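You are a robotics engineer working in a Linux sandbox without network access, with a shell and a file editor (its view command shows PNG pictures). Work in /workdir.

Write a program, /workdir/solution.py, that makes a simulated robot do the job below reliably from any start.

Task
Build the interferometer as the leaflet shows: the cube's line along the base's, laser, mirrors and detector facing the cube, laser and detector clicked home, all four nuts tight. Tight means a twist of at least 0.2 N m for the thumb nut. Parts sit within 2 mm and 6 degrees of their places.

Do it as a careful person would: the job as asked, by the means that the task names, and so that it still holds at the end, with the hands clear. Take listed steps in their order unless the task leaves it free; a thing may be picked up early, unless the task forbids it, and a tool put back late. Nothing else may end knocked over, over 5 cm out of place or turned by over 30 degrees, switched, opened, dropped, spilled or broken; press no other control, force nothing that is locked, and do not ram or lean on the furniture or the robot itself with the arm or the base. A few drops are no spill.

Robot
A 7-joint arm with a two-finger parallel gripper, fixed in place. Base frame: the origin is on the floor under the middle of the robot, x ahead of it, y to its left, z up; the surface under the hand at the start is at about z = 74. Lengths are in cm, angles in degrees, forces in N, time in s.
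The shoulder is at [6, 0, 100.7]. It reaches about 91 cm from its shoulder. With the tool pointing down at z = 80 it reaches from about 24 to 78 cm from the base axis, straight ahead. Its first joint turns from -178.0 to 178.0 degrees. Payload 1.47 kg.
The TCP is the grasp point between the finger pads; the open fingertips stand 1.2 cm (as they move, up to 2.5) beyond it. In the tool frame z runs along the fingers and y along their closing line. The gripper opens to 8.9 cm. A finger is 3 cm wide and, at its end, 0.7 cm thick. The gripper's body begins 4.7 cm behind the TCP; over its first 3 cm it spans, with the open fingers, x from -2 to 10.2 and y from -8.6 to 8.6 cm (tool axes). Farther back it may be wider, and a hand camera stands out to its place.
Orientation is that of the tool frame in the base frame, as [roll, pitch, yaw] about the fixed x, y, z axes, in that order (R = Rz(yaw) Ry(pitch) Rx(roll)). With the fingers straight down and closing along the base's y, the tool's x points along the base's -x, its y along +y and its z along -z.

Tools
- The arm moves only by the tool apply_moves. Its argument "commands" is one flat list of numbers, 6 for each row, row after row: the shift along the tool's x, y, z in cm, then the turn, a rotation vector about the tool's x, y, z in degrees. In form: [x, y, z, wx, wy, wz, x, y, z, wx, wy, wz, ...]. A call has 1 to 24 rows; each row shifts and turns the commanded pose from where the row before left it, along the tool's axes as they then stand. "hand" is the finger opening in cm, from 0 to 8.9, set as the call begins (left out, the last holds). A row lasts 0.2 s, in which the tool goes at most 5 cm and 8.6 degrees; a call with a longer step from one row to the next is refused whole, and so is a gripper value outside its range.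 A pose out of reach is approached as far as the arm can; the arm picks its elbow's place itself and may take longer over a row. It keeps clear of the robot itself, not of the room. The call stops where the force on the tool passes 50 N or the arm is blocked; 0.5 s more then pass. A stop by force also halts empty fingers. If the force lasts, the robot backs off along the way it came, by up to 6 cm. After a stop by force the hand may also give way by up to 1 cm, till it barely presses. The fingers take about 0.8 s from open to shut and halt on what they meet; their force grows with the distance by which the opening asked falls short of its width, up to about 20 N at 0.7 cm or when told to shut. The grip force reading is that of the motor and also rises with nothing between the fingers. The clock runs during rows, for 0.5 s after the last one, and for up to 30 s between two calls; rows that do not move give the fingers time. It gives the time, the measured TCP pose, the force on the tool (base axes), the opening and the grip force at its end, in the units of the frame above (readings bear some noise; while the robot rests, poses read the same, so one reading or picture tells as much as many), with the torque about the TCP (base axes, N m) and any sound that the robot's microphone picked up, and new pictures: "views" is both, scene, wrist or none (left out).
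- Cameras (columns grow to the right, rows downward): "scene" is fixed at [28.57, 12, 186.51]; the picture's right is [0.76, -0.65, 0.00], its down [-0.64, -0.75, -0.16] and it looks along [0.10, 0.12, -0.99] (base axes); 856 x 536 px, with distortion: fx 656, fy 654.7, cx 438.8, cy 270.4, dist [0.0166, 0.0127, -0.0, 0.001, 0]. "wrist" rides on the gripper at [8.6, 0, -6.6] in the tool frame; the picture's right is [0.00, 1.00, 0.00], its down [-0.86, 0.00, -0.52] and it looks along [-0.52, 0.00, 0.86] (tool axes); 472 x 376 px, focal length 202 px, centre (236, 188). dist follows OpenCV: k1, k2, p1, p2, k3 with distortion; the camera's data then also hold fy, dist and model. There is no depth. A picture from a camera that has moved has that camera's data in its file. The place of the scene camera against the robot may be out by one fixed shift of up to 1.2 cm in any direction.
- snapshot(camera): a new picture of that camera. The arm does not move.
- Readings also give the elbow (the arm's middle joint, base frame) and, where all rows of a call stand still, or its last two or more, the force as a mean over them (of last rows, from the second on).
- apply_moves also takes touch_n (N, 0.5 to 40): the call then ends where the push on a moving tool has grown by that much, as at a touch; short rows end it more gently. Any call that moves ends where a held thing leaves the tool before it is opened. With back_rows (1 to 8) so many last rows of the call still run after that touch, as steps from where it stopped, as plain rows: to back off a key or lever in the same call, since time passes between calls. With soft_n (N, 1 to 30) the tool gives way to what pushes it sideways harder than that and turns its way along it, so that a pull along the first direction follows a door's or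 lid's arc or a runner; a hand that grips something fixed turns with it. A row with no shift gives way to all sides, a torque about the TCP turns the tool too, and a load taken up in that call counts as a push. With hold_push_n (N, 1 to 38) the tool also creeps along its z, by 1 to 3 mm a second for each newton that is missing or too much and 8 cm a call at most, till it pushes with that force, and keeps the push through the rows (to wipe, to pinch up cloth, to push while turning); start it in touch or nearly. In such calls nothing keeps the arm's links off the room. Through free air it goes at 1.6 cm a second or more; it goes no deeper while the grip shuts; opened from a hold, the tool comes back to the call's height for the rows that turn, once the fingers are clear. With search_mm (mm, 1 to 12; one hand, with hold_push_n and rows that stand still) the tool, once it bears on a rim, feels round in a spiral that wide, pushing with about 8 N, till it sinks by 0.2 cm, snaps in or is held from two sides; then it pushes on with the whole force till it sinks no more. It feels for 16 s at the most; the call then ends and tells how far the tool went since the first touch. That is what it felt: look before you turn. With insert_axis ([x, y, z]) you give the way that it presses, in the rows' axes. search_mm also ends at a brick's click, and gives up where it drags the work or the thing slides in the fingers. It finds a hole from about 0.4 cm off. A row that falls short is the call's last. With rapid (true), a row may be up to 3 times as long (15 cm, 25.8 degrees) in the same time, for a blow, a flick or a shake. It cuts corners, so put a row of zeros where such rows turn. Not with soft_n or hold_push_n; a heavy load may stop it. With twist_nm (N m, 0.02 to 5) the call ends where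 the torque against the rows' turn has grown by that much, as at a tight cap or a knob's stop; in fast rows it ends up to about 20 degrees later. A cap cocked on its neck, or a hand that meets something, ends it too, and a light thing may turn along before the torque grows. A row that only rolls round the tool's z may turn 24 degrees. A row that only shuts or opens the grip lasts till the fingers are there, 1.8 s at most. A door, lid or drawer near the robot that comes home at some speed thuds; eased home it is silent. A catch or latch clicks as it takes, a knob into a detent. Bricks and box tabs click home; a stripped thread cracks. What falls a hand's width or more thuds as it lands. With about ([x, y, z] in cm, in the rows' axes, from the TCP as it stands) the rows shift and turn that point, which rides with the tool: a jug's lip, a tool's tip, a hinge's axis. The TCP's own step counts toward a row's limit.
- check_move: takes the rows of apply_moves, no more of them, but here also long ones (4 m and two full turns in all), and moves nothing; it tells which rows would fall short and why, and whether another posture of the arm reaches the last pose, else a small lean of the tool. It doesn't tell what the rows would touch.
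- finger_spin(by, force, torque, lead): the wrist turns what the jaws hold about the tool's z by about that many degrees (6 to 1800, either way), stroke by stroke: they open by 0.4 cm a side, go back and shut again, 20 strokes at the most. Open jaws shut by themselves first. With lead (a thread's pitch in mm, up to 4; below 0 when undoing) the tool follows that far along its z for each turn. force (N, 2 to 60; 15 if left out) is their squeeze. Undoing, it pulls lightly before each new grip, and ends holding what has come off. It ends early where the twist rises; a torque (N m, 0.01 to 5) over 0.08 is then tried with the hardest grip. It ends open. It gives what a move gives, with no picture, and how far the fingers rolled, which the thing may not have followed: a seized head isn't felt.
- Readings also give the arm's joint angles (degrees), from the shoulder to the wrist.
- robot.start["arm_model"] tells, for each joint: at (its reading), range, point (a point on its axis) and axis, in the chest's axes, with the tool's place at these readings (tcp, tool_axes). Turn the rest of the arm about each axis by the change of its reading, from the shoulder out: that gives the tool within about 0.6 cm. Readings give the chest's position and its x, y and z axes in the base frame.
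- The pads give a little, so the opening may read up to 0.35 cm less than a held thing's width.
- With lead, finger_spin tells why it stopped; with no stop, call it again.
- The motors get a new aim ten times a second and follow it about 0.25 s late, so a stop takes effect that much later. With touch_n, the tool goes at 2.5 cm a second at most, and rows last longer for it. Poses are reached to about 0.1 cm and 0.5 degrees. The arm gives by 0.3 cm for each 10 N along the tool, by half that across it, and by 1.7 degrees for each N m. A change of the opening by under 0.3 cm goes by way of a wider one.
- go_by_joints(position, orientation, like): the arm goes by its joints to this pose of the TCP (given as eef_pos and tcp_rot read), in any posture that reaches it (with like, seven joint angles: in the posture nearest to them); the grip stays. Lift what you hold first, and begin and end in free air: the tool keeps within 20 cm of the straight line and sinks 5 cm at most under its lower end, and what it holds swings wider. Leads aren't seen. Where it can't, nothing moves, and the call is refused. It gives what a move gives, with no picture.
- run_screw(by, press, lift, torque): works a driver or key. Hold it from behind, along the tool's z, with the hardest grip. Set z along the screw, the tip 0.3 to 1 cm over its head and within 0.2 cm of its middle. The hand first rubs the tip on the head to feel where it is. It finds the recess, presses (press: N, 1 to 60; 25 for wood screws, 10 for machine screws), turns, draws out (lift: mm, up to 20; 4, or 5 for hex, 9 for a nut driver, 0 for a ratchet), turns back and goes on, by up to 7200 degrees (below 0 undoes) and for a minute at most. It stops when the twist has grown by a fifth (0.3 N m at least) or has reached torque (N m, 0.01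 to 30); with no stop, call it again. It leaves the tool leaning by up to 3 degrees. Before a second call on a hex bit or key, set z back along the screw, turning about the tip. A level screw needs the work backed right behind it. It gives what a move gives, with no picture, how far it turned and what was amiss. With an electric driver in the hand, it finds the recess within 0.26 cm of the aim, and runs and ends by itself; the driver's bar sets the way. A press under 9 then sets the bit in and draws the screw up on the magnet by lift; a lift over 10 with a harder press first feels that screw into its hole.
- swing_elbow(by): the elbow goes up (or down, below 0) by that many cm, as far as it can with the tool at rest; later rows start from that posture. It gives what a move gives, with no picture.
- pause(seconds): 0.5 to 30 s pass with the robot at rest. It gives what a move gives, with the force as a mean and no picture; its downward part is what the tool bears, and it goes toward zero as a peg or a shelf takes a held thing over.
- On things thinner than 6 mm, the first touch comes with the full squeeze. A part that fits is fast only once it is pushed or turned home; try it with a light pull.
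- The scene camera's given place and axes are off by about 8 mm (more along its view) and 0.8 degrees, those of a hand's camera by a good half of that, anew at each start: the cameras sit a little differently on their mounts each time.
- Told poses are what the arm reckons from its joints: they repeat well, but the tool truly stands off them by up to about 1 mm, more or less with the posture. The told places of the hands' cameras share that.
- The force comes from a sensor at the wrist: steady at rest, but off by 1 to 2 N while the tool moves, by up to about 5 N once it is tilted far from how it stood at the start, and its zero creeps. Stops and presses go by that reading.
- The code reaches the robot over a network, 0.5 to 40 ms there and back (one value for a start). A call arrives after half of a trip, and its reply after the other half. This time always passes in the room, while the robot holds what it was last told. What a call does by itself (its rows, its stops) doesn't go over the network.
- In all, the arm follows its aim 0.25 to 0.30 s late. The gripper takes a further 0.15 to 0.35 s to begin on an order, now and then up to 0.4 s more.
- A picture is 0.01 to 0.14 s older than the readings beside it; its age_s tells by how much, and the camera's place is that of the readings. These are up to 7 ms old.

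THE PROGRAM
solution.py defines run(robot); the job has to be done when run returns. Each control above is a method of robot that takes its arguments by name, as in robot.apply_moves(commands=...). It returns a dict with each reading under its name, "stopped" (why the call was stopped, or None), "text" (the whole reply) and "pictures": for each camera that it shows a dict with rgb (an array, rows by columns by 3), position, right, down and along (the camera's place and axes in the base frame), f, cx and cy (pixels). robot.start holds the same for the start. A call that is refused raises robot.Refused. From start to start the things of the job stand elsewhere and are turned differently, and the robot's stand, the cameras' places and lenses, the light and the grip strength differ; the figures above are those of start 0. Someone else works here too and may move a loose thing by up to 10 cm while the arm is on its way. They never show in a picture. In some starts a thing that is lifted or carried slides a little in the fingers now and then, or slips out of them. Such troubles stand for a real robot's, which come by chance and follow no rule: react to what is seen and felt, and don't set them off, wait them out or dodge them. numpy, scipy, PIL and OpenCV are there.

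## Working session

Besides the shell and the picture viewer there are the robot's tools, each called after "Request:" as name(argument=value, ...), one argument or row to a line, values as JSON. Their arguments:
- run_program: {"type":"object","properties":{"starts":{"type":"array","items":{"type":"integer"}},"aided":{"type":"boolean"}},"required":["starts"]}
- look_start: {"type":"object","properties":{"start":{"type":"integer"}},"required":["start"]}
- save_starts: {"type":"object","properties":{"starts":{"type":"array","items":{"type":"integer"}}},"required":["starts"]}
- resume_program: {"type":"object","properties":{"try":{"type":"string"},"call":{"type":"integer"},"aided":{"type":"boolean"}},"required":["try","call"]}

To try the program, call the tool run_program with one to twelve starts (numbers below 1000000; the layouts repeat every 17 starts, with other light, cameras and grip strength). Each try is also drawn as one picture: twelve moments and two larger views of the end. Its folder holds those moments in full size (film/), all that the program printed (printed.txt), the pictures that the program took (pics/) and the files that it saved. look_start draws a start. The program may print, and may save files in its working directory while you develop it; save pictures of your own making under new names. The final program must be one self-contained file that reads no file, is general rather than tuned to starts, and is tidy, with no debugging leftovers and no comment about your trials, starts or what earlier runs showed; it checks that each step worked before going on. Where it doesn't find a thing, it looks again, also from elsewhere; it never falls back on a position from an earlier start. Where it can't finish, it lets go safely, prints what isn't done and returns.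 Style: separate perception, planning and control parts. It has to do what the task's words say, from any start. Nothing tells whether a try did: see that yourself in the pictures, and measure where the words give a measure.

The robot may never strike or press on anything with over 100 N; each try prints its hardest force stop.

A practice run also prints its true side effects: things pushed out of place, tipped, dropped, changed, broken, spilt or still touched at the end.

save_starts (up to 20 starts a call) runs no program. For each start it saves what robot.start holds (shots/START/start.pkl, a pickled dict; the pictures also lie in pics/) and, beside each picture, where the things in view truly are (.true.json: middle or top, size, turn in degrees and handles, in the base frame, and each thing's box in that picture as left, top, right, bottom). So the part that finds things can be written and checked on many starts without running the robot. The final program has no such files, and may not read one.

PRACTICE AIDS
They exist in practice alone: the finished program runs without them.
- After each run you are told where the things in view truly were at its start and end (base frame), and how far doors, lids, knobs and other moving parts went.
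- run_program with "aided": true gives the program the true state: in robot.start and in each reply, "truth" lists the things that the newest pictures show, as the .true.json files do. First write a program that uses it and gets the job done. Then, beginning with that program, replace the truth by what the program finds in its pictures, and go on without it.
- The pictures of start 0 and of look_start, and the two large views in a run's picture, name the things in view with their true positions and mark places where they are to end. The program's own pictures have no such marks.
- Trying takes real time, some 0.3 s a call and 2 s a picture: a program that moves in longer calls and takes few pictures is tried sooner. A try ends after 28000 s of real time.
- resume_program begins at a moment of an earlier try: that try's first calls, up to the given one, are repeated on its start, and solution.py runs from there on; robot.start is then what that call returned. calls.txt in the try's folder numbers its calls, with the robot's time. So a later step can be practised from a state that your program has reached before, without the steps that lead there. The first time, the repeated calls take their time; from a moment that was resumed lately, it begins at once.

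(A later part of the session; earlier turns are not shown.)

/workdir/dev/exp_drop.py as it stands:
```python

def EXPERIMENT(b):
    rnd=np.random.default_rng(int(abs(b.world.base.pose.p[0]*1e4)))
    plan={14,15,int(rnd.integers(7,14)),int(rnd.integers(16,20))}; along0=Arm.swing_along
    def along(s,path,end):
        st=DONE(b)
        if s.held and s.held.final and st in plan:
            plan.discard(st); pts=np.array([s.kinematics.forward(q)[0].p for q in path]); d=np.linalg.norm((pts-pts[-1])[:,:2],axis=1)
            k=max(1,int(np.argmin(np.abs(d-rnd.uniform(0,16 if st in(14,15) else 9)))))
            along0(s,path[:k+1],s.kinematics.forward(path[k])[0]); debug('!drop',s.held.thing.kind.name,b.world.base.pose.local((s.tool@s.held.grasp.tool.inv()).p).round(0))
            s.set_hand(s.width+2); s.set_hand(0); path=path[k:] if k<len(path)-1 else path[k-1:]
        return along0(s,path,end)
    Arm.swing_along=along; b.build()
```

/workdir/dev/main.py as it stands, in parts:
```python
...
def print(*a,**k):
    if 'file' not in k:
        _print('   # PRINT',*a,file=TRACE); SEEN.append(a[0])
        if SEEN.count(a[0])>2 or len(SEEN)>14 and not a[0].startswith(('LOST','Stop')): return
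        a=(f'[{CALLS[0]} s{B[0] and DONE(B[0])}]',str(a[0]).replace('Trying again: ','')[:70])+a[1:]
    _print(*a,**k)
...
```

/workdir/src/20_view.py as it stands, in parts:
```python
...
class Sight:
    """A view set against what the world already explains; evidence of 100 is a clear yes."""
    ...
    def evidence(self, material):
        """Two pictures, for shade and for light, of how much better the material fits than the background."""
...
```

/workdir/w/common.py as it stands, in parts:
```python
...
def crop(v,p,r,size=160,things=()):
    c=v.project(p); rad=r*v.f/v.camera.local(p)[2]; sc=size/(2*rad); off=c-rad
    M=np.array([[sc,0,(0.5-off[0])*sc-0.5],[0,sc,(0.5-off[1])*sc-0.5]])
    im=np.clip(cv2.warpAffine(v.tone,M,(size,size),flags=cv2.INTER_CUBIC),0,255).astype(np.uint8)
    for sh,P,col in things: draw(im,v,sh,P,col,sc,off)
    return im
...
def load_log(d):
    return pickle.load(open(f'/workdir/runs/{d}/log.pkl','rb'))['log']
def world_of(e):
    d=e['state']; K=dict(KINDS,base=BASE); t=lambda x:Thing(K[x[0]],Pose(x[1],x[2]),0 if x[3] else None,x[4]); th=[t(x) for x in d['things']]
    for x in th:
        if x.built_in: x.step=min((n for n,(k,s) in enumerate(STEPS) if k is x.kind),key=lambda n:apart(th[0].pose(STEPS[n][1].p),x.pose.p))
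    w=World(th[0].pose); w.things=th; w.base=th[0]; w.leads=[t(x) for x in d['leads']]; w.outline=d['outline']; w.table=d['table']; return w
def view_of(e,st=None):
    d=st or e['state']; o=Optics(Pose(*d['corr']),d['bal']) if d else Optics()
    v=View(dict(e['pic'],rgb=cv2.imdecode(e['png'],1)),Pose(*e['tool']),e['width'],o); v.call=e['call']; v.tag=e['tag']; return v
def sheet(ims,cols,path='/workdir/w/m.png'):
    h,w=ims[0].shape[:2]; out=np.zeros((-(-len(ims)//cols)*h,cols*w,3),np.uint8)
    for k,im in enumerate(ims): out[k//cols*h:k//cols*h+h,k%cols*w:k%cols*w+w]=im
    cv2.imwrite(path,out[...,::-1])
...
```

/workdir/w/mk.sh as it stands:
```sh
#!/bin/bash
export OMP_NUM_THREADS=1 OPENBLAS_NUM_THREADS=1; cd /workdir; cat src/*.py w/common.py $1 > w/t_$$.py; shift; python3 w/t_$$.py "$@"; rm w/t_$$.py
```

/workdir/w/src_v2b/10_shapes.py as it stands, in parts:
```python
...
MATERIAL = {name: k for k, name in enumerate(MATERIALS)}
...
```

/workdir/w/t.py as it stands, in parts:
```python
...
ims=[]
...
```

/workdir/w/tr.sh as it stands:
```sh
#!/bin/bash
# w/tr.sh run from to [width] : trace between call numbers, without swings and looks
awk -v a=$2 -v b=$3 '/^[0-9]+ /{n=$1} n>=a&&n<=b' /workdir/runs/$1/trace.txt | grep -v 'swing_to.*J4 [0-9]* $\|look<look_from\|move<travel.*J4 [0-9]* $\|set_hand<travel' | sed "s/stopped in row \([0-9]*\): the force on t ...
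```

Request:
run_program(
  starts=[100,101,112,103,105,107,109,113,115,116],
)

```text
start 100: the program ran to its end; ended at 2611 s after 1154 calls; force stops 0; side effects: none; picture: runs/019_start100/film.png
truly, at the start (base frame, cm): beam splitter cube middle [11.1, 31.1, 75.1], turned -104.0 degrees; aperture slide middle [4.1, 67.3, 75.4], turned -122.0 degrees; lens slide middle [20.0, 24.3, 75.4], turned 29.0 degrees; mirror mount middle [33.7, 20.5, 75.4], turned -39.0 degrees; mirror mount middle [3.8, 40.6, 74.9], turned -130.0 degrees; wave plate slide middle [29.9, 23.3, 75.4], turned 122.0 degrees; filter slide middle [12.9, 68.2, 75.4], turned -6.0 degrees; drying cartridge middle [17.2, 27.9, 75.3], turned 104.0 degrees; housing wall middle [24.9, 55.8, 75.8], turned -49.0 degrees; clear lid middle [75.2, 15.4, 75.3], turned -130.0 degrees; corner sleeve middle [55.4, 36.5, 75.8], turned -13.0 degrees; corner sleeve middle [63.7, 0.0, 76.2], turned 95.0 degrees; corner sleeve middle [39.2, 16.5, 75.8], turned 79.0 degrees; corner sleeve middle [51.2, -7.9, 75.8], turned -24.0 degrees; laser module middle [34.5, 14.8, 75.3], turned 42.0 degrees; detector module middle [5.8, 62.4, 75.4], turned -16.0 degrees
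truly, at the end (base frame, cm): beam splitter cube middle [41.8, 31.0, 76.9], turned 135.0 degrees; aperture slide middle [37.1, 35.6, 77.2], turned -45.0 degrees; lens slide middle [38.9, 33.8, 77.2], turned 135.0 degrees; mirror mount middle [45.3, 27.4, 77.2], turned -45.0 degrees; mirror mount middle [46.0, 35.2, 77.2], turned 45.0 degrees; wave plate slide middle [44.0, 33.2, 77.2], turned 45.0 degrees; drying cartridge middle [39.3, 40.0, 77.1], turned -146.0 degrees; housing wall middle [39.9, 32.9, 77.2], turned 135.0 degrees; clear lid middle [40.0, 32.9, 80.4], turned -45.0 degrees; corner sleeve middle [42.3, 20.0, 77.2], turned -128.0 degrees; corner sleeve middle [52.7, 30.3, 77.2], turned -126.0 degrees; corner sleeve middle [27.1, 35.3, 77.2], turned 39.0 degrees; corner sleeve middle [37.5, 45.7, 77.2], turned -79.0 degrees; laser module middle [34.8, 37.9, 77.1], turned -45.0 degrees; thumb nut middle [27.1, 35.3, 80.2], turned -98.0 degrees; thumb nut middle [37.5, 45.6, 80.2], turned 169.0 degrees
[342] !drop cartridge [-9. -1.  7.]
[345 s7] a swing was broken off: the fingers are empty.
[410 s7] The cartridge is not where it was thought to be; looking over the benc
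[711] !drop wall [-6.  3.  8.]
[714 s14] a swing was broken off: the fingers are empty.
[840] !drop lid [2. 2. 7.]
[965] !drop nut [-10.  -6.   7.]
[1085 s19] The nut is not where it was thought to be; looking over the bench agai
[1154] ==== end done 20 t 2611 real 2522

start 101: the program ran to its end; ended at 1368 s after 795 calls; force stops 0; side effects: none; picture: runs/019_start101/film.png
truly, at the start (base frame, cm): beam splitter cube middle [31.9, 20.7, 75.1], turned -40.0 degrees; aperture slide middle [6.0, 64.8, 75.4], turned 30.0 degrees; lens slide middle [11.5, 38.0, 75.4], turned -77.0 degrees; mirror mount middle [5.7, 46.6, 74.9], turned -114.0 degrees; mirror mount middle [18.7, 30.8, 75.4], turned -52.0 degrees; wave plate slide middle [36.9, 48.2, 75.4], turned -85.0 degrees; filter slide middle [31.5, 38.2, 75.4], turned 129.0 degrees; drying cartridge middle [28.6, 23.4, 75.3], turned -132.0 degrees; housing wall middle [36.6, 72.3, 75.8], turned -4.0 degrees; clear lid middle [72.9, 17.3, 75.3], turned -41.0 degrees; corner sleeve middle [65.2, -13.8, 75.8], turned -45.0 degrees; corner sleeve middle [56.9, -6.1, 75.8], turned 35.0 degrees; corner sleeve middle [67.0, 0.2, 76.2], turned -175.0 degrees; corner sleeve middle [51.5, 5.6, 76.2], turned 157.0 degrees; laser module middle [9.2, 55.3, 75.8], turned -90.0 degrees; detector module middle [17.2, 34.5, 75.4], turned 56.0 degrees
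truly, at the end (base frame, cm): beam splitter cube middle [48.9, 31.1, 76.9], turned 135.0 degrees; aperture slide middle [44.2, 35.7, 77.2], turned -45.0 degrees; lens slide middle [46.0, 33.9, 77.2], turned 135.0 degrees; mirror mount middle [53.1, 35.3, 77.2], turned 45.0 degrees; mirror mount middle [52.4, 27.5, 77.2], turned -45.0 degrees; wave plate slide middle [51.0, 33.2, 77.2], turned -135.0 degrees; filter slide middle [46.5, 28.7, 77.2], turned -135.0 degrees; drying cartridge middle [46.4, 40.1, 77.1], turned -3.0 degrees; housing wall middle [36.6, 72.3, 75.8], turned -4.0 degrees; clear lid middle [72.9, 17.3, 75.3], turned -41.0 degrees; corner sleeve middle [34.2, 35.4, 77.2], turned -95.0 degrees; corner sleeve middle [39.1, 31.9, 77.6], turned 8.0 degrees; corner sleeve middle [59.8, 30.4, 77.2], turned -22.0 degrees; corner sleeve middle [49.5, 20.1, 77.2], turned -44.0 degrees; laser module middle [41.9, 38.0, 77.1], turned -45.0 degrees; detector module middle [44.7, 26.9, 77.2], turned -45.0 degrees
[54 s0] the cube is no longer where it was.
[484] !drop sleeve [-5. -6.  8.]
[487 s10] a swing was broken off: the fingers are empty.
[621 s13] The sleeve is not where it was thought to be; looking over the bench a
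[667 s13] The sleeve is not where it was thought to be; looking over the bench a
[792 s13] LOST the sleeve was not found
[793] ==== end done 13 t 1368 real 1064

start 112: the program ran to its end; ended at 2688 s after 1139 calls; force stops 0; side effects: none; picture: runs/019_start112/film.png
truly, at the start (base frame, cm): beam splitter cube middle [34.5, 27.6, 75.1], turned 65.0 degrees; aperture slide middle [1.4, 52.6, 74.4], turned -139.0 degrees; lens slide middle [46.1, 54.6, 75.4], turned 151.0 degrees; mirror mount middle [9.7, 40.8, 75.4], turned 130.0 degrees; mirror mount middle [22.8, 34.2, 75.4], turned 34.0 degrees; wave plate slide middle [39.4, 16.6, 75.4], turned 30.0 degrees; filter slide middle [0.3, 58.3, 75.4], turned -7.0 degrees; drying cartridge middle [34.0, 15.5, 75.3], turned -173.0 degrees; housing wall middle [28.1, 64.4, 75.8], turned -52.0 degrees; clear lid middle [71.5, 18.7, 75.3], turned -45.0 degrees; corner sleeve middle [61.1, 37.8, 75.8], turned 136.0 degrees; corner sleeve middle [53.8, -5.5, 75.8], turned -70.0 degrees; corner sleeve middle [41.1, 21.4, 75.8], turned -123.0 degrees; corner sleeve middle [60.1, 28.1, 75.8], turned -63.0 degrees; laser module middle [28.2, 32.0, 75.3], turned -123.0 degrees; detector module middle [18.7, 74.6, 75.4], turned -41.0 degrees
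truly, at the end (base frame, cm): beam splitter cube middle [45.3, 34.6, 76.9], turned -45.0 degrees; aperture slide middle [40.7, 39.2, 77.2], turned -45.0 degrees; lens slide middle [42.5, 37.4, 77.2], turned -45.0 degrees; mirror mount middle [49.5, 38.8, 77.2], turned 45.0 degrees; mirror mount middle [48.8, 31.0, 77.2], turned -45.0 degrees; wave plate slide middle [47.5, 36.8, 77.2], turned 44.0 degrees; filter slide middle [43.0, 32.3, 77.2], turned -136.0 degrees; drying cartridge middle [42.9, 43.6, 77.1], turned 52.0 degrees; housing wall middle [43.5, 36.4, 77.2], turned -45.0 degrees; clear lid middle [43.5, 36.5, 80.4], turned -45.0 degrees; corner sleeve middle [30.6, 38.9, 77.2], turned -40.0 degrees; corner sleeve middle [41.0, 49.2, 77.2], turned -33.0 degrees; corner sleeve middle [56.2, 33.9, 77.2], turned 140.0 degrees; corner sleeve middle [46.0, 23.6, 77.2], turned -52.0 degrees; laser module middle [38.4, 41.5, 77.1], turned -45.0 degrees; detector module middle [41.1, 30.4, 77.2], turned -45.0 degrees
[442 s10] a swing was broken off: the fingers are empty.
[513 s10] a swing was broken off: the held thing left the tool; the commanded po
[702] !drop wall [-11.   6.   9.]
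[705 s14] a swing was broken off: the fingers are empty.
[830] !drop lid [7. 4. 7.]
[1014 s18] the fingers met something on their way to the nut.
[1034] !drop nut [12. -8.  7.]
[1060 s18] no way to take hold of the nut.
[1066 s18] no way to take hold of the nut.
[1138 s18] LOST the nut could not be built in
[1139] ==== end done 18 t 2688 real 3152

start 103: the program ran to its end; ended at 2474 s after 1053 calls; force stops 0; side effects: none; picture: runs/019_start103/film.png
truly, at the start (base frame, cm): beam splitter cube middle [18.2, 40.0, 75.1], turned 178.0 degrees; aperture slide middle [46.1, 53.1, 75.4], turned -173.0 degrees; lens slide middle [21.4, 69.9, 75.4], turned 177.0 degrees; mirror mount middle [32.6, 38.7, 76.2], turned -137.0 degrees; mirror mount middle [13.7, 44.7, 75.4], turned -126.0 degrees; wave plate slide middle [42.1, 43.3, 75.4], turned -127.0 degrees; filter slide middle [18.9, 63.6, 75.4], turned 153.0 degrees; drying cartridge middle [33.8, 27.0, 75.3], turned 10.0 degrees; housing wall middle [40.5, 66.2, 75.8], turned -125.0 degrees; clear lid middle [80.2, 15.6, 75.3], turned -49.0 degrees; corner sleeve middle [59.8, 48.3, 75.8], turned 160.0 degrees; corner sleeve middle [57.7, -0.9, 75.8], turned 31.0 degrees; corner sleeve middle [73.9, -13.6, 75.8], turned -40.0 degrees; corner sleeve middle [67.1, 7.9, 76.2], turned -176.0 degrees; laser module middle [53.4, 53.7, 75.3], turned 138.0 degrees; detector module middle [46.1, 47.0, 75.4], turned 0.0 degrees
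truly, at the end (base frame, cm): aperture slide middle [51.2, 35.7, 77.2], turned 135.0 degrees; lens slide middle [53.0, 33.9, 77.2], turned 134.0 degrees; mirror mount middle [60.1, 35.3, 77.2], turned 45.0 degrees; mirror mount middle [59.4, 27.4, 77.2], turned -46.0 degrees; wave plate slide middle [58.0, 33.2, 77.2], turned -135.0 degrees; filter slide middle [53.5, 28.7, 77.2], turned 44.0 degrees; drying cartridge middle [53.5, 40.1, 77.1], turned -39.0 degrees; housing wall middle [54.1, 32.8, 77.2], turned 135.0 degrees; clear lid middle [54.0, 32.9, 80.4], turned -45.0 degrees; corner sleeve middle [41.2, 35.3, 77.2], turned -160.0 degrees; corner sleeve middle [56.4, 20.0, 77.2], turned 99.0 degrees; corner sleeve middle [66.9, 30.3, 77.2], turned -11.0 degrees; corner sleeve middle [51.6, 45.6, 77.2], turned 111.0 degrees; laser module middle [49.0, 38.0, 77.1], turned -46.0 degrees; detector module middle [51.7, 26.9, 77.2], turned -45.0 degrees; thumb nut middle [56.4, 20.0, 80.2], turned 157.0 degrees
[472] !drop sleeve [12.  7.  8.]
[475 s12] a swing was broken off: the fingers are empty.
[647] !drop wall [-3.  1.  8.]
[650 s14] a swing was broken off: the fingers are empty.
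[750] !drop lid [14.  7.  7.]
[977] !drop nut [-9.  7.  7.]
[1050] ==== end done 20 t 2474 real 2438

start 105: the program ran to its end; ended at 2270 s after 945 calls; force stops 0; side effects: none; picture: runs/019_start105/film.png
truly, at the start (base frame, cm): beam splitter cube middle [28.2, 0.9, 75.1], turned 8.0 degrees; aperture slide middle [52.6, 8.2, 75.4], turned -160.0 degrees; lens slide middle [47.4, 7.3, 75.4], turned 10.0 degrees; mirror mount middle [25.7, 19.4, 75.4], turned 102.0 degrees; mirror mount middle [58.2, -13.7, 75.4], turned 29.0 degrees; wave plate slide middle [32.7, -18.2, 75.4], turned 103.0 degrees; filter slide middle [26.4, 29.6, 75.4], turned 3.0 degrees; drying cartridge middle [31.5, 11.9, 76.1], turned 144.0 degrees; housing wall middle [61.9, 24.6, 75.8], turned -22.0 degrees; clear lid middle [51.8, -40.5, 75.3], turned -94.0 degrees; corner sleeve middle [34.3, -1.7, 75.8], turned -85.0 degrees; corner sleeve middle [30.5, -33.5, 76.2], turned -23.0 degrees; corner sleeve middle [31.6, -13.4, 75.8], turned 161.0 degrees; corner sleeve middle [26.5, -21.4, 75.8], turned -152.0 degrees; laser module middle [34.1, -6.7, 75.3], turned -14.0 degrees; detector module middle [31.7, 7.4, 76.2], turned 1.0 degrees
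truly, at the end (base frame, cm): beam splitter cube middle [46.5, -12.6, 76.9], turned -90.0 degrees; aperture slide middle [46.4, -6.0, 77.2], turned 90.0 degrees; lens slide middle [46.4, -8.6, 77.2], turned -90.0 degrees; mirror mount middle [52.5, -12.6, 77.2], turned 0.0 degrees; mirror mount middle [46.5, -17.6, 77.2], turned -90.0 degrees; wave plate slide middle [49.6, -12.6, 77.2], turned -180.0 degrees; filter slide middle [43.1, -12.6, 77.2], turned 0.0 degrees; drying cartridge middle [51.2, -4.5, 77.1], turned 168.0 degrees; housing wall middle [46.5, -10.0, 77.2], turned -90.0 degrees; clear lid middle [46.5, -9.9, 80.4], turned -90.0 degrees; corner sleeve middle [39.1, 0.8, 77.2], turned 124.0 degrees; corner sleeve middle [53.8, -20.8, 77.2], turned -53.0 degrees; corner sleeve middle [39.1, -20.8, 77.2], turned -51.0 degrees; corner sleeve middle [53.8, 0.8, 77.2], turned 114.0 degrees; laser module middle [46.4, -2.8, 77.1], turned -90.0 degrees; detector module middle [40.6, -12.6, 77.2], turned -90.0 degrees
[437] !drop sleeve [  7. -11.   7.]
[440 s11] a swing was broken off: the fingers are empty.
[589] !drop wall [-15.  11.  15.]
[592 s14] a swing was broken off: the fingers are empty.
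[688] !drop lid [2. 1. 7.]
[812] !drop nut [18.  3.  7.]
[945] ==== end done 20 t 2270 real 2190

start 107: the program ran to its end; ended at 2754 s after 1563 calls; force stops 0; side effects: none; picture: runs/019_start107/film.png
truly, at the start (base frame, cm): beam splitter cube middle [13.4, 35.8, 75.1], turned -65.0 degrees; aperture slide middle [9.8, 63.7, 75.4], turned -101.0 degrees; lens slide middle [35.7, 41.6, 75.2], turned -55.0 degrees; mirror mount middle [17.4, 67.6, 75.4], turned -75.0 degrees; mirror mount middle [33.7, 26.6, 75.4], turned 23.0 degrees; wave plate slide middle [29.7, 32.5, 74.4], turned -47.0 degrees; filter slide middle [7.2, 54.3, 75.4], turned -110.0 degrees; drying cartridge middle [27.1, 28.0, 75.3], turned 152.0 degrees; housing wall middle [32.4, 62.8, 75.8], turned 130.0 degrees; clear lid middle [71.1, 16.6, 75.3], turned -45.0 degrees; corner sleeve middle [51.3, 6.0, 76.2], turned -56.0 degrees; corner sleeve middle [42.2, 19.3, 75.8], turned -140.0 degrees; corner sleeve middle [48.7, 8.5, 76.2], turned -13.0 degrees; corner sleeve middle [55.6, -6.3, 75.8], turned 40.0 degrees; laser module middle [38.3, 23.3, 75.3], turned 150.0 degrees; detector module middle [33.4, 20.8, 75.4], turned 138.0 degrees
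truly, at the end (base frame, cm): beam splitter cube middle [48.8, 31.0, 76.9], turned -45.0 degrees; aperture slide middle [44.2, 35.7, 77.2], turned 135.0 degrees; lens slide middle [46.0, 33.9, 77.2], turned -45.0 degrees; mirror mount middle [53.1, 35.2, 77.2], turned 45.0 degrees; mirror mount middle [52.4, 27.5, 77.2], turned -44.0 degrees; wave plate slide middle [51.0, 33.2, 77.2], turned 45.0 degrees; filter slide middle [46.5, 28.7, 77.2], turned 45.0 degrees; drying cartridge middle [46.4, 40.0, 77.1], turned -78.0 degrees; housing wall middle [47.0, 32.8, 77.2], turned -45.0 degrees; clear lid middle [47.0, 32.9, 80.4], turned -45.0 degrees; corner sleeve middle [44.6, 45.6, 77.2], turned 71.0 degrees; corner sleeve middle [34.2, 35.4, 77.2], turned -131.0 degrees; corner sleeve middle [49.4, 20.0, 77.2], turned -83.0 degrees; corner sleeve middle [59.8, 30.3, 77.2], turned 142.0 degrees; laser module middle [41.9, 38.0, 77.1], turned -45.0 degrees; detector module middle [44.6, 26.9, 77.2], turned -45.0 degrees
[215 s4] the laser did not click home.
[474] !drop filter [-0. -3.  6.]
[477 s8] a swing was broken off: the fingers are empty.
[642 s9] a swing was broken off: the held thing left the tool; the commanded po
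[673 s9] The wave plate is not where it was thought to be; looking over the ben
[994] !drop wall [-5.  5.  8.]
[997 s14] a swing was broken off: the fingers are empty.
[1110] !drop lid [3. 2. 7.]
[1288 s16] The nut is not where it was thought to be; looking over the bench agai
[1408 s16] The nut is not where it was thought to be; looking over the bench agai
[1562 s16] LOST the nut was not found
[1563] ==== end done 16 t 2754 real 2169

start 109: the program ran to its end; ended at 2075 s after 1213 calls; force stops 0; side effects: none; picture: runs/019_start109/film.png
truly, at the start (base frame, cm): beam splitter cube middle [11.2, 69.9, 75.1], turned 112.0 degrees; aperture slide middle [38.0, 28.5, 75.4], turned -71.0 degrees; lens slide middle [13.7, 63.9, 75.4], turned 176.0 degrees; mirror mount middle [29.7, 66.2, 75.4], turned -74.0 degrees; mirror mount middle [28.4, 48.6, 76.2], turned -25.0 degrees; wave plate slide middle [42.6, 31.8, 75.4], turned -154.0 degrees; filter slide middle [9.6, 56.4, 75.4], turned -86.0 degrees; drying cartridge middle [19.8, 45.9, 75.3], turned -54.0 degrees; housing wall middle [44.2, 72.9, 75.8], turned -157.0 degrees; clear lid middle [76.6, 23.7, 75.3], turned -47.0 degrees; corner sleeve middle [46.9, 18.5, 75.8], turned -131.0 degrees; corner sleeve middle [48.4, 24.7, 75.8], turned 177.0 degrees; corner sleeve middle [50.6, 17.1, 75.8], turned 125.0 degrees; corner sleeve middle [60.8, 21.5, 76.2], turned 82.0 degrees; laser module middle [23.5, 41.6, 75.3], turned -5.0 degrees; detector module middle [28.2, 37.1, 75.4], turned 4.0 degrees
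truly, at the end (base frame, cm): beam splitter cube middle [55.9, 38.1, 76.9], turned 135.0 degrees; aperture slide middle [51.3, 42.8, 77.2], turned 136.0 degrees; lens slide middle [53.1, 41.0, 77.2], turned 135.0 degrees; mirror mount middle [60.2, 42.4, 77.2], turned 45.0 degrees; mirror mount middle [59.4, 34.6, 77.2], turned -45.0 degrees; wave plate slide middle [58.1, 40.3, 77.2], turned 45.0 degrees; filter slide middle [53.6, 35.8, 77.2], turned -135.0 degrees; drying cartridge middle [53.5, 47.2, 77.1], turned -64.0 degrees; housing wall middle [54.1, 40.0, 77.2], turned 135.0 degrees; clear lid middle [54.1, 40.0, 80.4], turned -45.0 degrees; corner sleeve middle [51.6, 52.8, 77.2], turned -95.0 degrees; corner sleeve middle [41.3, 42.5, 77.2], turned -170.0 degrees; corner sleeve middle [66.9, 37.5, 77.2], turned -63.0 degrees; corner sleeve middle [56.5, 27.2, 77.2], turned 51.0 degrees; laser module middle [49.0, 45.1, 77.1], turned -45.0 degrees; thumb nut middle [66.4, 7.2, 75.1], turned -44.0 degrees
[381] !drop wave plate [2. 0. 7.]
[384 s9] a swing was broken off: the fingers are empty.
[646] !drop wall [-3.  3.  8.]
[649 s14] a swing was broken off: the fingers are empty.
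[751] !drop lid [-0. -0.  7.]
[921 s16] The nut is not where it was thought to be; looking over the bench agai
[1053 s16] The nut is not where it was thought to be; looking over the bench agai
[1212 s16] LOST the nut was not found
[1213] ==== end done 16 t 2075 real 1762

start 113: the program ran to its end; ended at 2989 s after 1152 calls; force stops 0; side effects: none; picture: runs/019_start113/film.png
truly, at the start (base frame, cm): beam splitter cube middle [13.3, 45.6, 75.1], turned 102.0 degrees; aperture slide middle [40.3, 42.6, 74.4], turned 158.0 degrees; lens slide middle [35.8, 25.7, 75.4], turned 38.0 degrees; mirror mount middle [33.3, 31.1, 75.4], turned 178.0 degrees; mirror mount middle [69.5, 40.3, 75.4], turned -125.0 degrees; wave plate slide middle [41.4, 15.6, 75.4], turned 53.0 degrees; filter slide middle [43.2, 54.1, 75.4], turned -70.0 degrees; drying cartridge middle [38.2, 28.4, 75.3], turned 125.0 degrees; housing wall middle [29.1, 65.4, 75.8], turned -54.0 degrees; clear lid middle [85.1, 21.4, 75.3], turned -129.0 degrees; corner sleeve middle [50.7, 16.6, 75.8], turned 163.0 degrees; corner sleeve middle [75.2, -11.1, 75.8], turned 163.0 degrees; corner sleeve middle [62.6, -7.2, 75.8], turned -21.0 degrees; corner sleeve middle [72.0, 6.1, 76.2], turned -27.0 degrees; laser module middle [38.1, 22.5, 75.3], turned -136.0 degrees; detector module middle [48.1, 48.5, 75.4], turned 105.0 degrees
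truly, at the end (base frame, cm): beam splitter cube middle [55.9, 31.0, 76.9], turned 134.0 degrees; aperture slide middle [51.2, 35.7, 77.2], turned -46.0 degrees; lens slide middle [53.1, 33.9, 77.2], turned -46.0 degrees; mirror mount middle [60.2, 35.2, 77.2], turned 45.0 degrees; mirror mount middle [59.4, 27.4, 77.2], turned -46.0 degrees; wave plate slide middle [58.1, 33.2, 77.2], turned -136.0 degrees; filter slide middle [53.5, 28.7, 77.2], turned -136.0 degrees; drying cartridge middle [53.5, 40.0, 77.1], turned -81.0 degrees; housing wall middle [54.1, 32.9, 77.2], turned 135.0 degrees; clear lid middle [54.1, 32.7, 80.4], turned -45.0 degrees; corner sleeve middle [41.3, 35.4, 77.2], turned -101.0 degrees; corner sleeve middle [56.4, 20.0, 77.2], turned 170.0 degrees; corner sleeve middle [51.6, 45.6, 77.2], turned -66.0 degrees; corner sleeve middle [66.9, 30.3, 77.2], turned -118.0 degrees; laser module middle [49.0, 38.0, 77.1], turned -46.0 degrees; detector module middle [51.7, 26.8, 77.2], turned -46.0 degrees
[426] !drop wave plate [3. 3. 6.]
[429 s9] a swing was broken off: the fingers are empty.
[698] !drop wall [-2.  1.  8.]
[701 s14] a swing was broken off: the fingers are empty.
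[800] !drop lid [9. 8. 9.]
[1091] !drop nut [-6.  4.  9.]
[1152] ==== end done 20 t 2989 real 3112

start 115: the program ran to its end; ended at 2598 s after 1146 calls; force stops 0; side effects: none; picture: runs/019_start115/film.png
truly, at the start (base frame, cm): beam splitter cube middle [29.4, 25.9, 75.1], turned -117.0 degrees; aperture slide middle [27.1, 66.2, 75.4], turned -23.0 degrees; lens slide middle [23.9, 22.2, 75.4], turned -90.0 degrees; mirror mount middle [-2.6, 48.6, 75.4], turned 109.0 degrees; mirror mount middle [31.2, 16.3, 75.4], turned -105.0 degrees; wave plate slide middle [7.3, 60.9, 75.4], turned 32.0 degrees; filter slide middle [21.5, 25.9, 75.4], turned -180.0 degrees; drying cartridge middle [23.5, 63.2, 75.3], turned 0.0 degrees; housing wall middle [30.7, 49.6, 75.8], turned 137.0 degrees; clear lid middle [70.6, 12.6, 75.3], turned -41.0 degrees; corner sleeve middle [62.1, -13.8, 75.8], turned -102.0 degrees; corner sleeve middle [49.4, 10.1, 76.2], turned 17.0 degrees; corner sleeve middle [40.2, 8.3, 75.8], turned -18.0 degrees; corner sleeve middle [72.9, -7.3, 75.8], turned 36.0 degrees; laser module middle [4.2, 40.0, 75.3], turned 179.0 degrees; detector module middle [17.5, 34.5, 76.2], turned -50.0 degrees
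truly, at the end (base frame, cm): beam splitter cube middle [45.3, 27.5, 76.9], turned 134.0 degrees; aperture slide middle [40.6, 32.2, 77.2], turned -45.0 degrees; lens slide middle [42.4, 30.3, 77.2], turned -45.0 degrees; mirror mount middle [48.7, 23.9, 77.2], turned -45.0 degrees; mirror mount middle [49.5, 31.7, 77.2], turned 45.0 degrees; wave plate slide middle [47.4, 29.7, 77.2], turned 45.0 degrees; drying cartridge middle [42.9, 36.5, 77.1], turned -94.0 degrees; housing wall middle [43.4, 29.3, 77.2], turned 135.0 degrees; clear lid middle [43.5, 29.3, 80.4], turned -45.0 degrees; corner sleeve middle [56.2, 26.8, 77.2], turned -165.0 degrees; corner sleeve middle [30.6, 31.9, 77.2], turned 112.0 degrees; corner sleeve middle [41.0, 42.2, 77.2], turned 158.0 degrees; laser module middle [38.4, 34.4, 77.1], turned -45.0 degrees; thumb nut middle [56.2, 26.8, 80.2], turned -151.0 degrees; thumb nut middle [41.0, 42.1, 80.2], turned 99.0 degrees; thumb nut middle [30.6, 31.9, 80.2], turned 25.0 degrees
[482] !drop sleeve [13.  7.  8.]
[485 s12] a swing was broken off: the fingers are empty.
[608 s13] The sleeve is not where it was thought to be; looking over the bench a
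[753] !drop wall [-2.  1.  8.]
[756 s14] a swing was broken off: the fingers are empty.
[848] !drop lid [ 5.  4. 13.]
[1052] !drop nut [ 19. -10.   6.]
[1146] ==== end done 20 t 2598 real 2530

start 116: the program ran to its end; ended at 2523 s after 1098 calls; force stops 0; side effects: none; picture: runs/019_start116/film.png
truly, at the start (base frame, cm): beam splitter cube middle [-0.5, 57.0, 75.1], turned 133.0 degrees; aperture slide middle [31.1, 20.7, 75.4], turned 42.0 degrees; lens slide middle [40.1, 48.9, 75.4], turned -79.0 degrees; mirror mount middle [18.1, 29.1, 75.4], turned -148.0 degrees; mirror mount middle [24.4, 27.8, 75.4], turned 12.0 degrees; wave plate slide middle [6.2, 56.4, 76.2], turned 108.0 degrees; filter slide middle [25.1, 38.6, 74.4], turned 48.0 degrees; drying cartridge middle [16.9, 70.0, 75.3], turned 133.0 degrees; housing wall middle [28.1, 61.3, 75.8], turned -47.0 degrees; clear lid middle [63.0, 19.2, 75.3], turned -45.0 degrees; corner sleeve middle [27.9, 23.9, 75.8], turned -15.0 degrees; corner sleeve middle [40.4, 15.5, 75.8], turned -48.0 degrees; corner sleeve middle [36.1, 19.2, 75.8], turned -15.0 degrees; corner sleeve middle [59.7, -4.5, 76.2], turned -173.0 degrees; laser module middle [47.6, 44.6, 75.3], turned -42.0 degrees; detector module middle [6.4, 38.8, 75.4], turned -19.0 degrees
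truly, at the end (base frame, cm): beam splitter cube middle [41.8, 31.0, 76.9], turned 135.0 degrees; aperture slide middle [37.1, 35.7, 77.2], turned 134.0 degrees; lens slide middle [38.9, 33.8, 77.2], turned 135.0 degrees; mirror mount middle [46.0, 35.2, 77.2], turned 45.0 degrees; mirror mount middle [45.3, 27.5, 77.2], turned -45.0 degrees; wave plate slide middle [43.9, 33.2, 77.2], turned 45.0 degrees; filter slide middle [39.4, 28.7, 77.2], turned -135.0 degrees; drying cartridge middle [39.4, 40.1, 77.1], turned -22.0 degrees; housing wall middle [39.9, 32.8, 77.2], turned 135.0 degrees; clear lid middle [40.0, 32.9, 80.4], turned -45.0 degrees; corner sleeve middle [37.4, 45.7, 77.2], turned -174.0 degrees; corner sleeve middle [42.3, 20.0, 77.2], turned -111.0 degrees; corner sleeve middle [27.1, 35.3, 77.2], turned -53.0 degrees; corner sleeve middle [52.7, 30.4, 77.2], turned -148.0 degrees; laser module middle [34.8, 38.0, 77.1], turned -45.0 degrees; detector module middle [37.6, 26.8, 77.3], turned -46.0 degrees
[465] !drop sleeve [-10.  -8.   8.]
[468 s10] a swing was broken off: the fingers are empty.
[688] !drop wall [-3.  3.  9.]
[691 s14] a swing was broken off: the fingers are empty.
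[746 s14] the wall is no longer where it was.
[809] !drop lid [11.  5.  8.]
[923] !drop nut [-5. -5.  8.]
[1097] ==== end done 20 t 2523 real 2454
```

```bash
cd /workdir; for r in 107 109; do grep -n "==== step 16" runs/019_start$r/trace.txt | head -2; done; awk '/==== step 16/{f=1} f' runs/019_start109/trace.txt | grep -v "^[0-9]" | cut -c1-150 | head -60
```

```text
1667:   # ==== step 16 nut t 2124 real 1745
1168:   # ==== step 16 nut t 1425 real 1290
   # ==== step 16 nut t 1425 real 1290
   # match nut [-7.49 -0.19  3.29] t171 q0.43 e0.25 w2.04 [] True
   # match nut [-7.61 -0.15  4.15] t180 q0.28 e0.22 w1.35 [] False
   # match nut [-7.19 -0.05  4.15] t180 q0.08 e0.19 w0.35 [] False
   # match nut [-7.18  1.78  4.95] t90 q0.06 e0.21 w0.22 [] False
   # match nut [-7.17 -0.04  4.15] t180 q0.23 e0.24 w1.15 [] False
   # match nut [-7.15  0.1   3.08] t165 q0.54 e0.28 w2.53 [] False
   # match nut [-7.09  1.82  4.95] t90 q0.07 e0.24 w0.26 [] False
   # match nut [-7.12 -0.06  4.15] t180 q0.23 e0.27 w1.18 ['nut 0.23'] False
   # match nut [-7.54 -0.11  3.23] t169 q0.46 e0.22 w2.06 [] True
   # match nut [-7.65 -0.02  4.15] t180 q0.26 e0.25 w1.33 [] False
   # match nut [-7.63 -0.14  3.31] t167 q0.41 e0.24 w1.95 [] True
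   # match nut [-7.68 -0.41  4.15] t180 q0.25 e0.23 w1.23 [] False
   # match nut [-7.56 -0.13  3.24] t170 q0.44 e0.25 w2.05 [] True
   # match nut [-7.66 -0.48  4.15] t180 q0.26 e0.25 w1.29 [] False
   # match nut [-7.59 -0.21  3.24] t168 q0.44 e0.26 w2.06 [] True
   # match nut [-7.69 -0.46  4.15] t180 q0.25 e0.22 w1.20 ['nut 1.20'] False
   # match nut [-7.65 -0.21  3.27] t166 q0.41 e0.25 w1.95 [] True
   # match nut [-7.68 -0.46  4.15] t180 q0.25 e0.25 w1.26 [] False
   # PRINT The nut is not where it was thought to be; looking over the bench again.
   # match nut [ 43.84 -17.1   -0.9 ] t0 q1.04 e0.66 w11.39 [] False
   # match nut [47.66 -7.67 -0.9 ] t0 q1.04 e0.65 w11.06 [] False
   # match nut [ 31.9  -14.57  -0.51] t0 q1.04 e0.63 w11.05 [] False
   # match nut [ 26.47 -13.75  -0.51] t0 q1.02 e0.63 w10.54 [] False
   # match nut [-8.79 -2.56  4.95] t90 q0.42 e0.23 w3.55 ['nut 1.57', 'nut 0.37'] False
   # match nut [-7.7   0.79  4.95] t90 q0.09 e0.30 w0.44 [] False
   # match nut [-7.2  -0.2   3.11] t158 q0.57 e0.23 w2.56 [] True
   # match nut [-7.76 -0.31  4.15] t180 q0.23 e0.23 w1.17 [] False
   # match nut [-7.7  -0.09  3.33] t168 q0.40 e0.25 w1.88 [] True
   # match nut [-7.71 -0.44  4.15] t180 q0.25 e0.23 w1.26 [] False
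   # match nut [-7.72 -0.14  3.34] t167 q0.39 e0.25 w1.85 [] True
   # match nut [-7.64 -0.47  4.15] t180 q0.26 e0.24 w1.27 [] False
   # match nut [-7.57 -0.17  3.28] t168 q0.43 e0.24 w2.00 [] True
   # match nut [-7.18 -0.05  4.15] t180 q0.24 e0.25 w1.22 [] False
   # match nut [-7.1   0.12  3.09] t165 q0.52 e0.26 w2.43 [] False
   # match nut [-7.12  1.81  4.95] t90 q0.08 e0.19 w0.25 [] False
   # match nut [-7.16 -0.08  4.15] t180 q0.24 e0.26 w1.24 ['nut 0.13'] False
   # match nut [-7.52  0.07  3.15] t167 q0.48 e0.23 w2.16 [] True
   # match nut [-7.15 -0.06  4.15] t180 q0.24 e0.23 w1.20 ['nut 0.32'] False
   # match nut [-7.57 -0.22  3.24] t166 q0.44 e0.25 w2.08 [] True
   # match nut [-7.63  0.01  4.15] t180 q0.27 e0.24 w1.36 [] False
   # match nut [-7.66  0.13  3.31] t167 q0.41 e0.24 w1.93 [] True
   # match nut [-7.75 -0.41  4.15] t180 q0.25 e0.22 w1.19 [] False
   # PRINT The nut is not where it was thought to be; looking over the bench again.
   # match nut [ 43.87 -17.1   -0.9 ] t0 q1.08 e0.59 w13.06 [] False
   # match nut [ 26.51 -13.76  -0.5 ] t0 q1.02 e0.56 w12.51 [] False
   # match nut [ 31.85 -14.57  -0.5 ] t0 q1.07 e0.66 w10.59 [] False
   # match nut [47.61 -7.62 -0.9 ] t0 q1.02 e0.64 w10.37 [] False
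   # match nut [2.27 3.81 4.95] t90 q0.33 e0.39 w1.56 [] False
   # match nut [-6.84 -1.25  4.15] t180 q0.12 e0.18 w1.23 [] False
   # match nut [-5.32 -2.02  4.95] t90 q0.11 e0.19 w0.72 [] False
   # match nut [-6.17  1.34  4.95] t90 q0.05 e0.22 w0.41 [] False
   # match nut [-6.89 -0.14  4.15] t180 q0.37 e0.29 w3.06 ['nut 2.85'] False
   # match nut [-7.5  -0.03  3.21] t167 q0.47 e0.24 w2.14 [] True
   # match nut [-7.58 -0.01  4.15] t180 q0.27 e0.24 w1.34 [] False
   # match nut [-7.69  0.11  3.36] t162 q0.39 e0.23 w1.81 [] True
   # match nut [-7.67 -0.43  4.15] t180 q0.25 e0.23 w1.25 [] False
   # match nut [-7.22  0.06  3.1 ] t162 q0.54 e0.27 w2.50 [] True
   # match nut [-7.24  1.65  4.95] t90 q0.07 e0.25 w0.24 [] False
   # match nut [-7.21 -0.08  4.15] t180 q0.24 e0.26 w1.24 [] False
```

```bash
cd /workdir && sed -n 1,42p src/10_shapes.py; sed -n 1,108p src/20_view.py
```

```text
# ======================================================================================
# The kit: shapes, colours and places
# ======================================================================================

# For each material: how far its hue strays, then the colours that it runs through on upright faces
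# and on faces that are turned up to the light (white-balanced, the bench top at mid brightness).
MATERIALS = {
    "bench": (0.022, [(33, 44, 42), (49, 66, 65)], [(69, 92, 91), (85, 115, 113), (118, 150, 150)]),
    "floor": (0.018, [(17, 18, 17), (90, 91, 90)], [(120, 121, 120), (205, 207, 206)]),
    "board": (0.02, [(65, 65, 57), (139, 137, 128)], [(150, 148, 139), (177, 176, 165), (220, 220, 208)]),
    "pink": (0.025, [(62, 48, 47), (100, 80, 81)], [(110, 88, 90), (138, 112, 115), (165, 137, 139)]),
    "paper": (0.03, [(45, 46, 42), (101, 100, 94), (165, 164, 154)], [(101, 100, 94), (175, 174, 163)]),
    "steel": (0.025, [(23, 23, 22), (134, 134, 130)], [(60, 61, 60), (160, 160, 159), (250, 250, 250)]),
    "soot": (0.04, [(8, 12, 11), (21, 27, 26), (40, 49, 48)], [(24, 27, 26), (72, 74, 72)]),
    "grey": (0.025, [(50, 57, 56), (75, 83, 82), (112, 119, 118)], [(125, 127, 126), (215, 215, 215)]),
    "white": (0.025, [(65, 72, 70), (135, 138, 135)], [(150, 152, 150), (235, 235, 232)]),
    "black": (0.045, [(6, 10, 9), (18, 24, 23), (34, 41, 38)], [(24, 27, 26), (72, 74, 72)]),
    "ink": (0.14, [(14, 14, 8), (40, 34, 18)], [(35, 32, 15), (75, 70, 45)]),
    "purple": (0.07, [(18, 18, 40), (30, 27, 59), (48, 38, 84)], [(64, 45, 96), (99, 73, 142), (165, 120, 225)]),
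    "blue": (0.07, [(9, 22, 40), (15, 35, 57), (26, 50, 82)], [(34, 56, 94), (56, 88, 143), (90, 138, 215)]),
    "red": (0.1, [(28, 10, 8), (48, 16, 13), (75, 25, 20)], [(105, 30, 24), (155, 50, 44), (225, 80, 70)]),
    "yellow": (0.1, [(42, 48, 10), (60, 66, 20), (90, 88, 26)], [(125, 108, 24), (190, 166, 45), (240, 222, 85)]),
    "brass": (0.1, [(36, 39, 18), (52, 54, 25), (80, 74, 34)], [(105, 84, 37), (149, 122, 58), (238, 208, 115)]),
    "orange": (0.09, [(55, 38, 20), (100, 62, 30)], [(150, 88, 38), (185, 110, 50), (215, 140, 80)]),
    "green": (0.06, [(12, 28, 19), (23, 47, 32), (32, 58, 40)], [(42, 76, 52), (66, 100, 75), (85, 125, 95)]),
    "pane": (0.06, [(28, 48, 50), (45, 72, 75), (95, 115, 115)], [(60, 80, 82), (140, 145, 145), (245, 245, 245)]),
    "glass": (0.045, [(26, 46, 48), (42, 69, 72), (75, 98, 100)], [(50, 80, 84), (105, 140, 145)]),
    "stroke": (0.03, [(25, 27, 26), (60, 62, 60)], [(45, 45, 43), (135, 135, 132)]),
    "silver": (0.04, [(60, 80, 80), (95, 115, 115)], [(95, 97, 95), (250, 252, 255)]),
    "ruby": (0.12, [(22, 6, 5), (35, 16, 15), (55, 30, 28)], [(35, 14, 13), (70, 22, 20), (230, 90, 80)]),
    "pins": (0.12, [(22, 36, 21), (60, 66, 40)], [(60, 85, 50), (150, 140, 70)]),
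    "any": None,
}
MATERIAL = {name: k for k, name in enumerate(MATERIALS)}
SURROUNDINGS = ("bench", "floor", "board", "pink", "paper", "steel", "soot")
# Upright faces are lit by what a part stands on: the bench, the foam board or the pink tray.
BOUNCES = [(0.6, (1, 1, 1)), (0.12, (1.45, 1.3, 1.22)), (0.12, (2, 1.6, 1.4)), (0.1, (1.18, 0.98, 0.99)), (0.06, (1.42, 0.9, 1))]


@dataclass


# ======================================================================================
# Perception
# ======================================================================================

def log_colour(rgb):
    """Brightness and hue (three numbers that sum to zero) on a log scale."""
    logs = np.log(np.asarray(rgb, np.float32) + 20)
    brightness = logs.mean(-1, keepdims=True)
    return brightness[..., 0], logs - brightness


def likelihood_table(levels=64):
    """Log-likelihood of every colour (axes red, green, blue, flattened) for each material, in the
    shade and in the light."""
    scale = (np.arange(levels) + 0.5) * 256 / levels
    brightness, hue = log_colour(np.stack(np.meshgrid(scale, scale, scale, indexing="ij"), -1).reshape(-1, 3))
    grain = 1.8 / np.exp(brightness)

    def density(stray, colours):
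        ramp, tints = log_colour(colours)
        spread = np.hypot(stray, grain)
        off_hue = sum((hue[:, k] - np.interp(brightness, ramp, tints[:, k])) ** 2 for k in range(3)) / spread ** 2
        beyond = (brightness - np.clip(brightness, ramp[0], ramp[-1])) / 0.13
        return 0.27 / spread ** 2 / (ramp[-1] - ramp[0] + 0.3) * (1 + off_hue / 5) ** -3.5 * np.exp(-beyond ** 2 / 2)

    table = np.zeros((len(MATERIALS), 2, levels ** 3), np.float32)
    for k, (name, entry) in enumerate(MATERIALS.items()):
        if entry:
            stray, side, top = entry
            bounces = [(1, (1, 1, 1))] if name in SURROUNDINGS else BOUNCES
            shade = sum(share * density(stray, np.multiply(side, gain)) for share, gain in bounces)
            light = density(stray, top)
            table[k] = np.log([shade + 0.08 * light + 0.05, light + 0.08 * shade + 0.05])
    return table


LIKELIHOOD = likelihood_table()
ANY_LIGHT = LIKELIHOOD.max(1) - 0.3
ANY_LIGHT[MATERIAL["board"]] = (LIKELIHOOD[MATERIAL["board"]] - [[1.8], [0.3]]).max(0)      # it has little shade


@dataclass
class Optics:
    """What the robot learns about its wrist camera: its true seat and its colour cast."""
    correction: Pose = field(default_factory=Pose)
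    balance: np.ndarray = field(default_factory=lambda: np.ones(3))


class View:
    """One picture of the wrist camera, with the tool's pose and opening at that moment."""

    def __init__(self, picture, tool, width, optics):
        self.rgb = np.ascontiguousarray(picture["rgb"])
        axes = np.array([picture["right"], picture["down"], picture["along"]], float).T
        self.told = Pose(picture["position"], Rotation.from_matrix(axes).as_matrix())
        self.f, self.centre = picture["f"], np.array([picture["cx"], picture["cy"]], float)
        self.tool, self.width, self.optics = tool, width, optics
        self.size = self.rgb.shape[1::-1]

    @property
    def camera(self):
        return self.told @ self.optics.correction

    @cached_property
    def tone(self):
        """The picture without its colour cast, exposed so that the bench top has a set brightness."""
        rgb = self.rgb * self.optics.balance.astype(np.float32)
        red, green, blue = rgb[::4, ::4].reshape(-1, 3).T + 1
        bench = (green > 1.2 * red) & (green < 1.6 * red) & (np.abs(blue / green - 1) < 0.08) & (green > 45)
        return rgb * float(np.clip(115 / np.median(green[bench]), 0.75, 1.35) if bench.mean() > 0.05 else 1)

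    @cached_property
    def codes(self):
        """Each pixel's column in the likelihood table."""
        levels = np.clip(self.tone / 4, 0, 63).astype(np.int32)
        return (levels[..., 0] * 64 + levels[..., 1]) * 64 + levels[..., 2]

    def project(self, points, camera=None):
        local = (camera or self.camera).local(points)
        return self.centre + self.f * local[..., :2] / np.maximum(local[..., 2:], 0.5)

    def rays(self):
        """Every pixel's ray, of unit depth."""
        u, v = np.meshgrid(*[(np.arange(n) - c) / self.f for n, c in zip(self.size, self.centre)])
        return np.dstack([u, v, np.ones_like(u)]) @ self.camera.R.T

    def sample(self, image, points, outside=0):
        uv = self.project(points).astype(np.float32)
        return cv2.remap(image, uv[..., 0], uv[..., 1], cv2.INTER_LINEAR, borderValue=outside)

    def cast(self, solids):
        """Depth and material, pixel by pixel, of the nearest of the solids."""
        camera, rays = self.camera, self.rays()
        depth, material = np.full(rays.shape[:2], np.inf), np.full(rays.shape[:2], MATERIAL["any"])
        for solid in solids:
            corners = solid.corners
            if camera.local(corners)[:, 2].max() < 0.5:
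                continue
            pixels = self.project(corners)
            (u0, v0), (u1, v1) = np.clip([pixels.min(0), pixels.max(0) + 2], 0, self.size).astype(int)
            if u1 > u0 and v1 > v0:
                entry, window = solid.entry(camera.p, rays[v0:v1, u0:u1]), np.s_[v0:v1, u0:u1]
                material[window][entry < depth[window]] = MATERIAL[solid.material]
                depth[window] = np.minimum(depth[window], entry)
        return depth, material
```

```bash
cd /workdir && w/tr.sh 019_start101 485 512 150 | grep -v "^[0-9]" | head -20; cat > w/t1.py <<'E'
L=load_log('019_start101'); es=[e for e in L if 487<e['call']<520]; print([(e['call'],e['tag'][-22:]) for e in es])
W=world_of(es[-1]); p=np.array([39.1,31.9,77.6]); ims=[];ev=[]
for e in es[:7]:
    v=view_of(e); ims.append(crop(v,p,5,190))
    S=Sight(v,W); x=S.evidence(MATERIAL['grey']).max(0).astype(np.float32)
    v.__dict__['tone']=np.dstack([x+110]*3); ev.append(crop(v,p,5,190))
sheet(ims+ev,7)
E
w/mk.sh w/t1.py
```

```text
   # PRINT Trying again: a swing was broken off: the fingers are empty.
   # base [-0.02  0.01 -0.  ] 0.09 e0.78
   # ==== step 10 sleeve t 811 real 554
   # match sleeve [-2.72 -7.28  0.8 ] t90 q0.04 e0.24 w0.28 [] False
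   # match nut [-5.46  5.4   1.25] t90 q0.28 e0.47 w2.87 [] True
   # match sleeve [ 5.53 -6.68  0.8 ] t90 q0.06 e0.24 w0.60 [] False
   # match sleeve [ 45.89 -20.24   0.04] t0 q0.88 e0.70 w5.30 [] False
[(492, 'rom<look_round<recover'), (494, 'rom<look_round<inspect'), (496, 'rom<look_round<inspect'), (498, 'rom<look_round<inspect'), (500, 'ook_round<search_round'), (502, 'ook_round<search_round'), (504, 'ook_round<search_round'), (507, 'rom<look_round<inspect'), (509, 'rom<look_round<inspect'), (511, 'rom<look_round<inspect'), (514, 'from<look_round<strays'), (516, 'from<look_round<strays'), (518, 'from<look_round<strays')]
```

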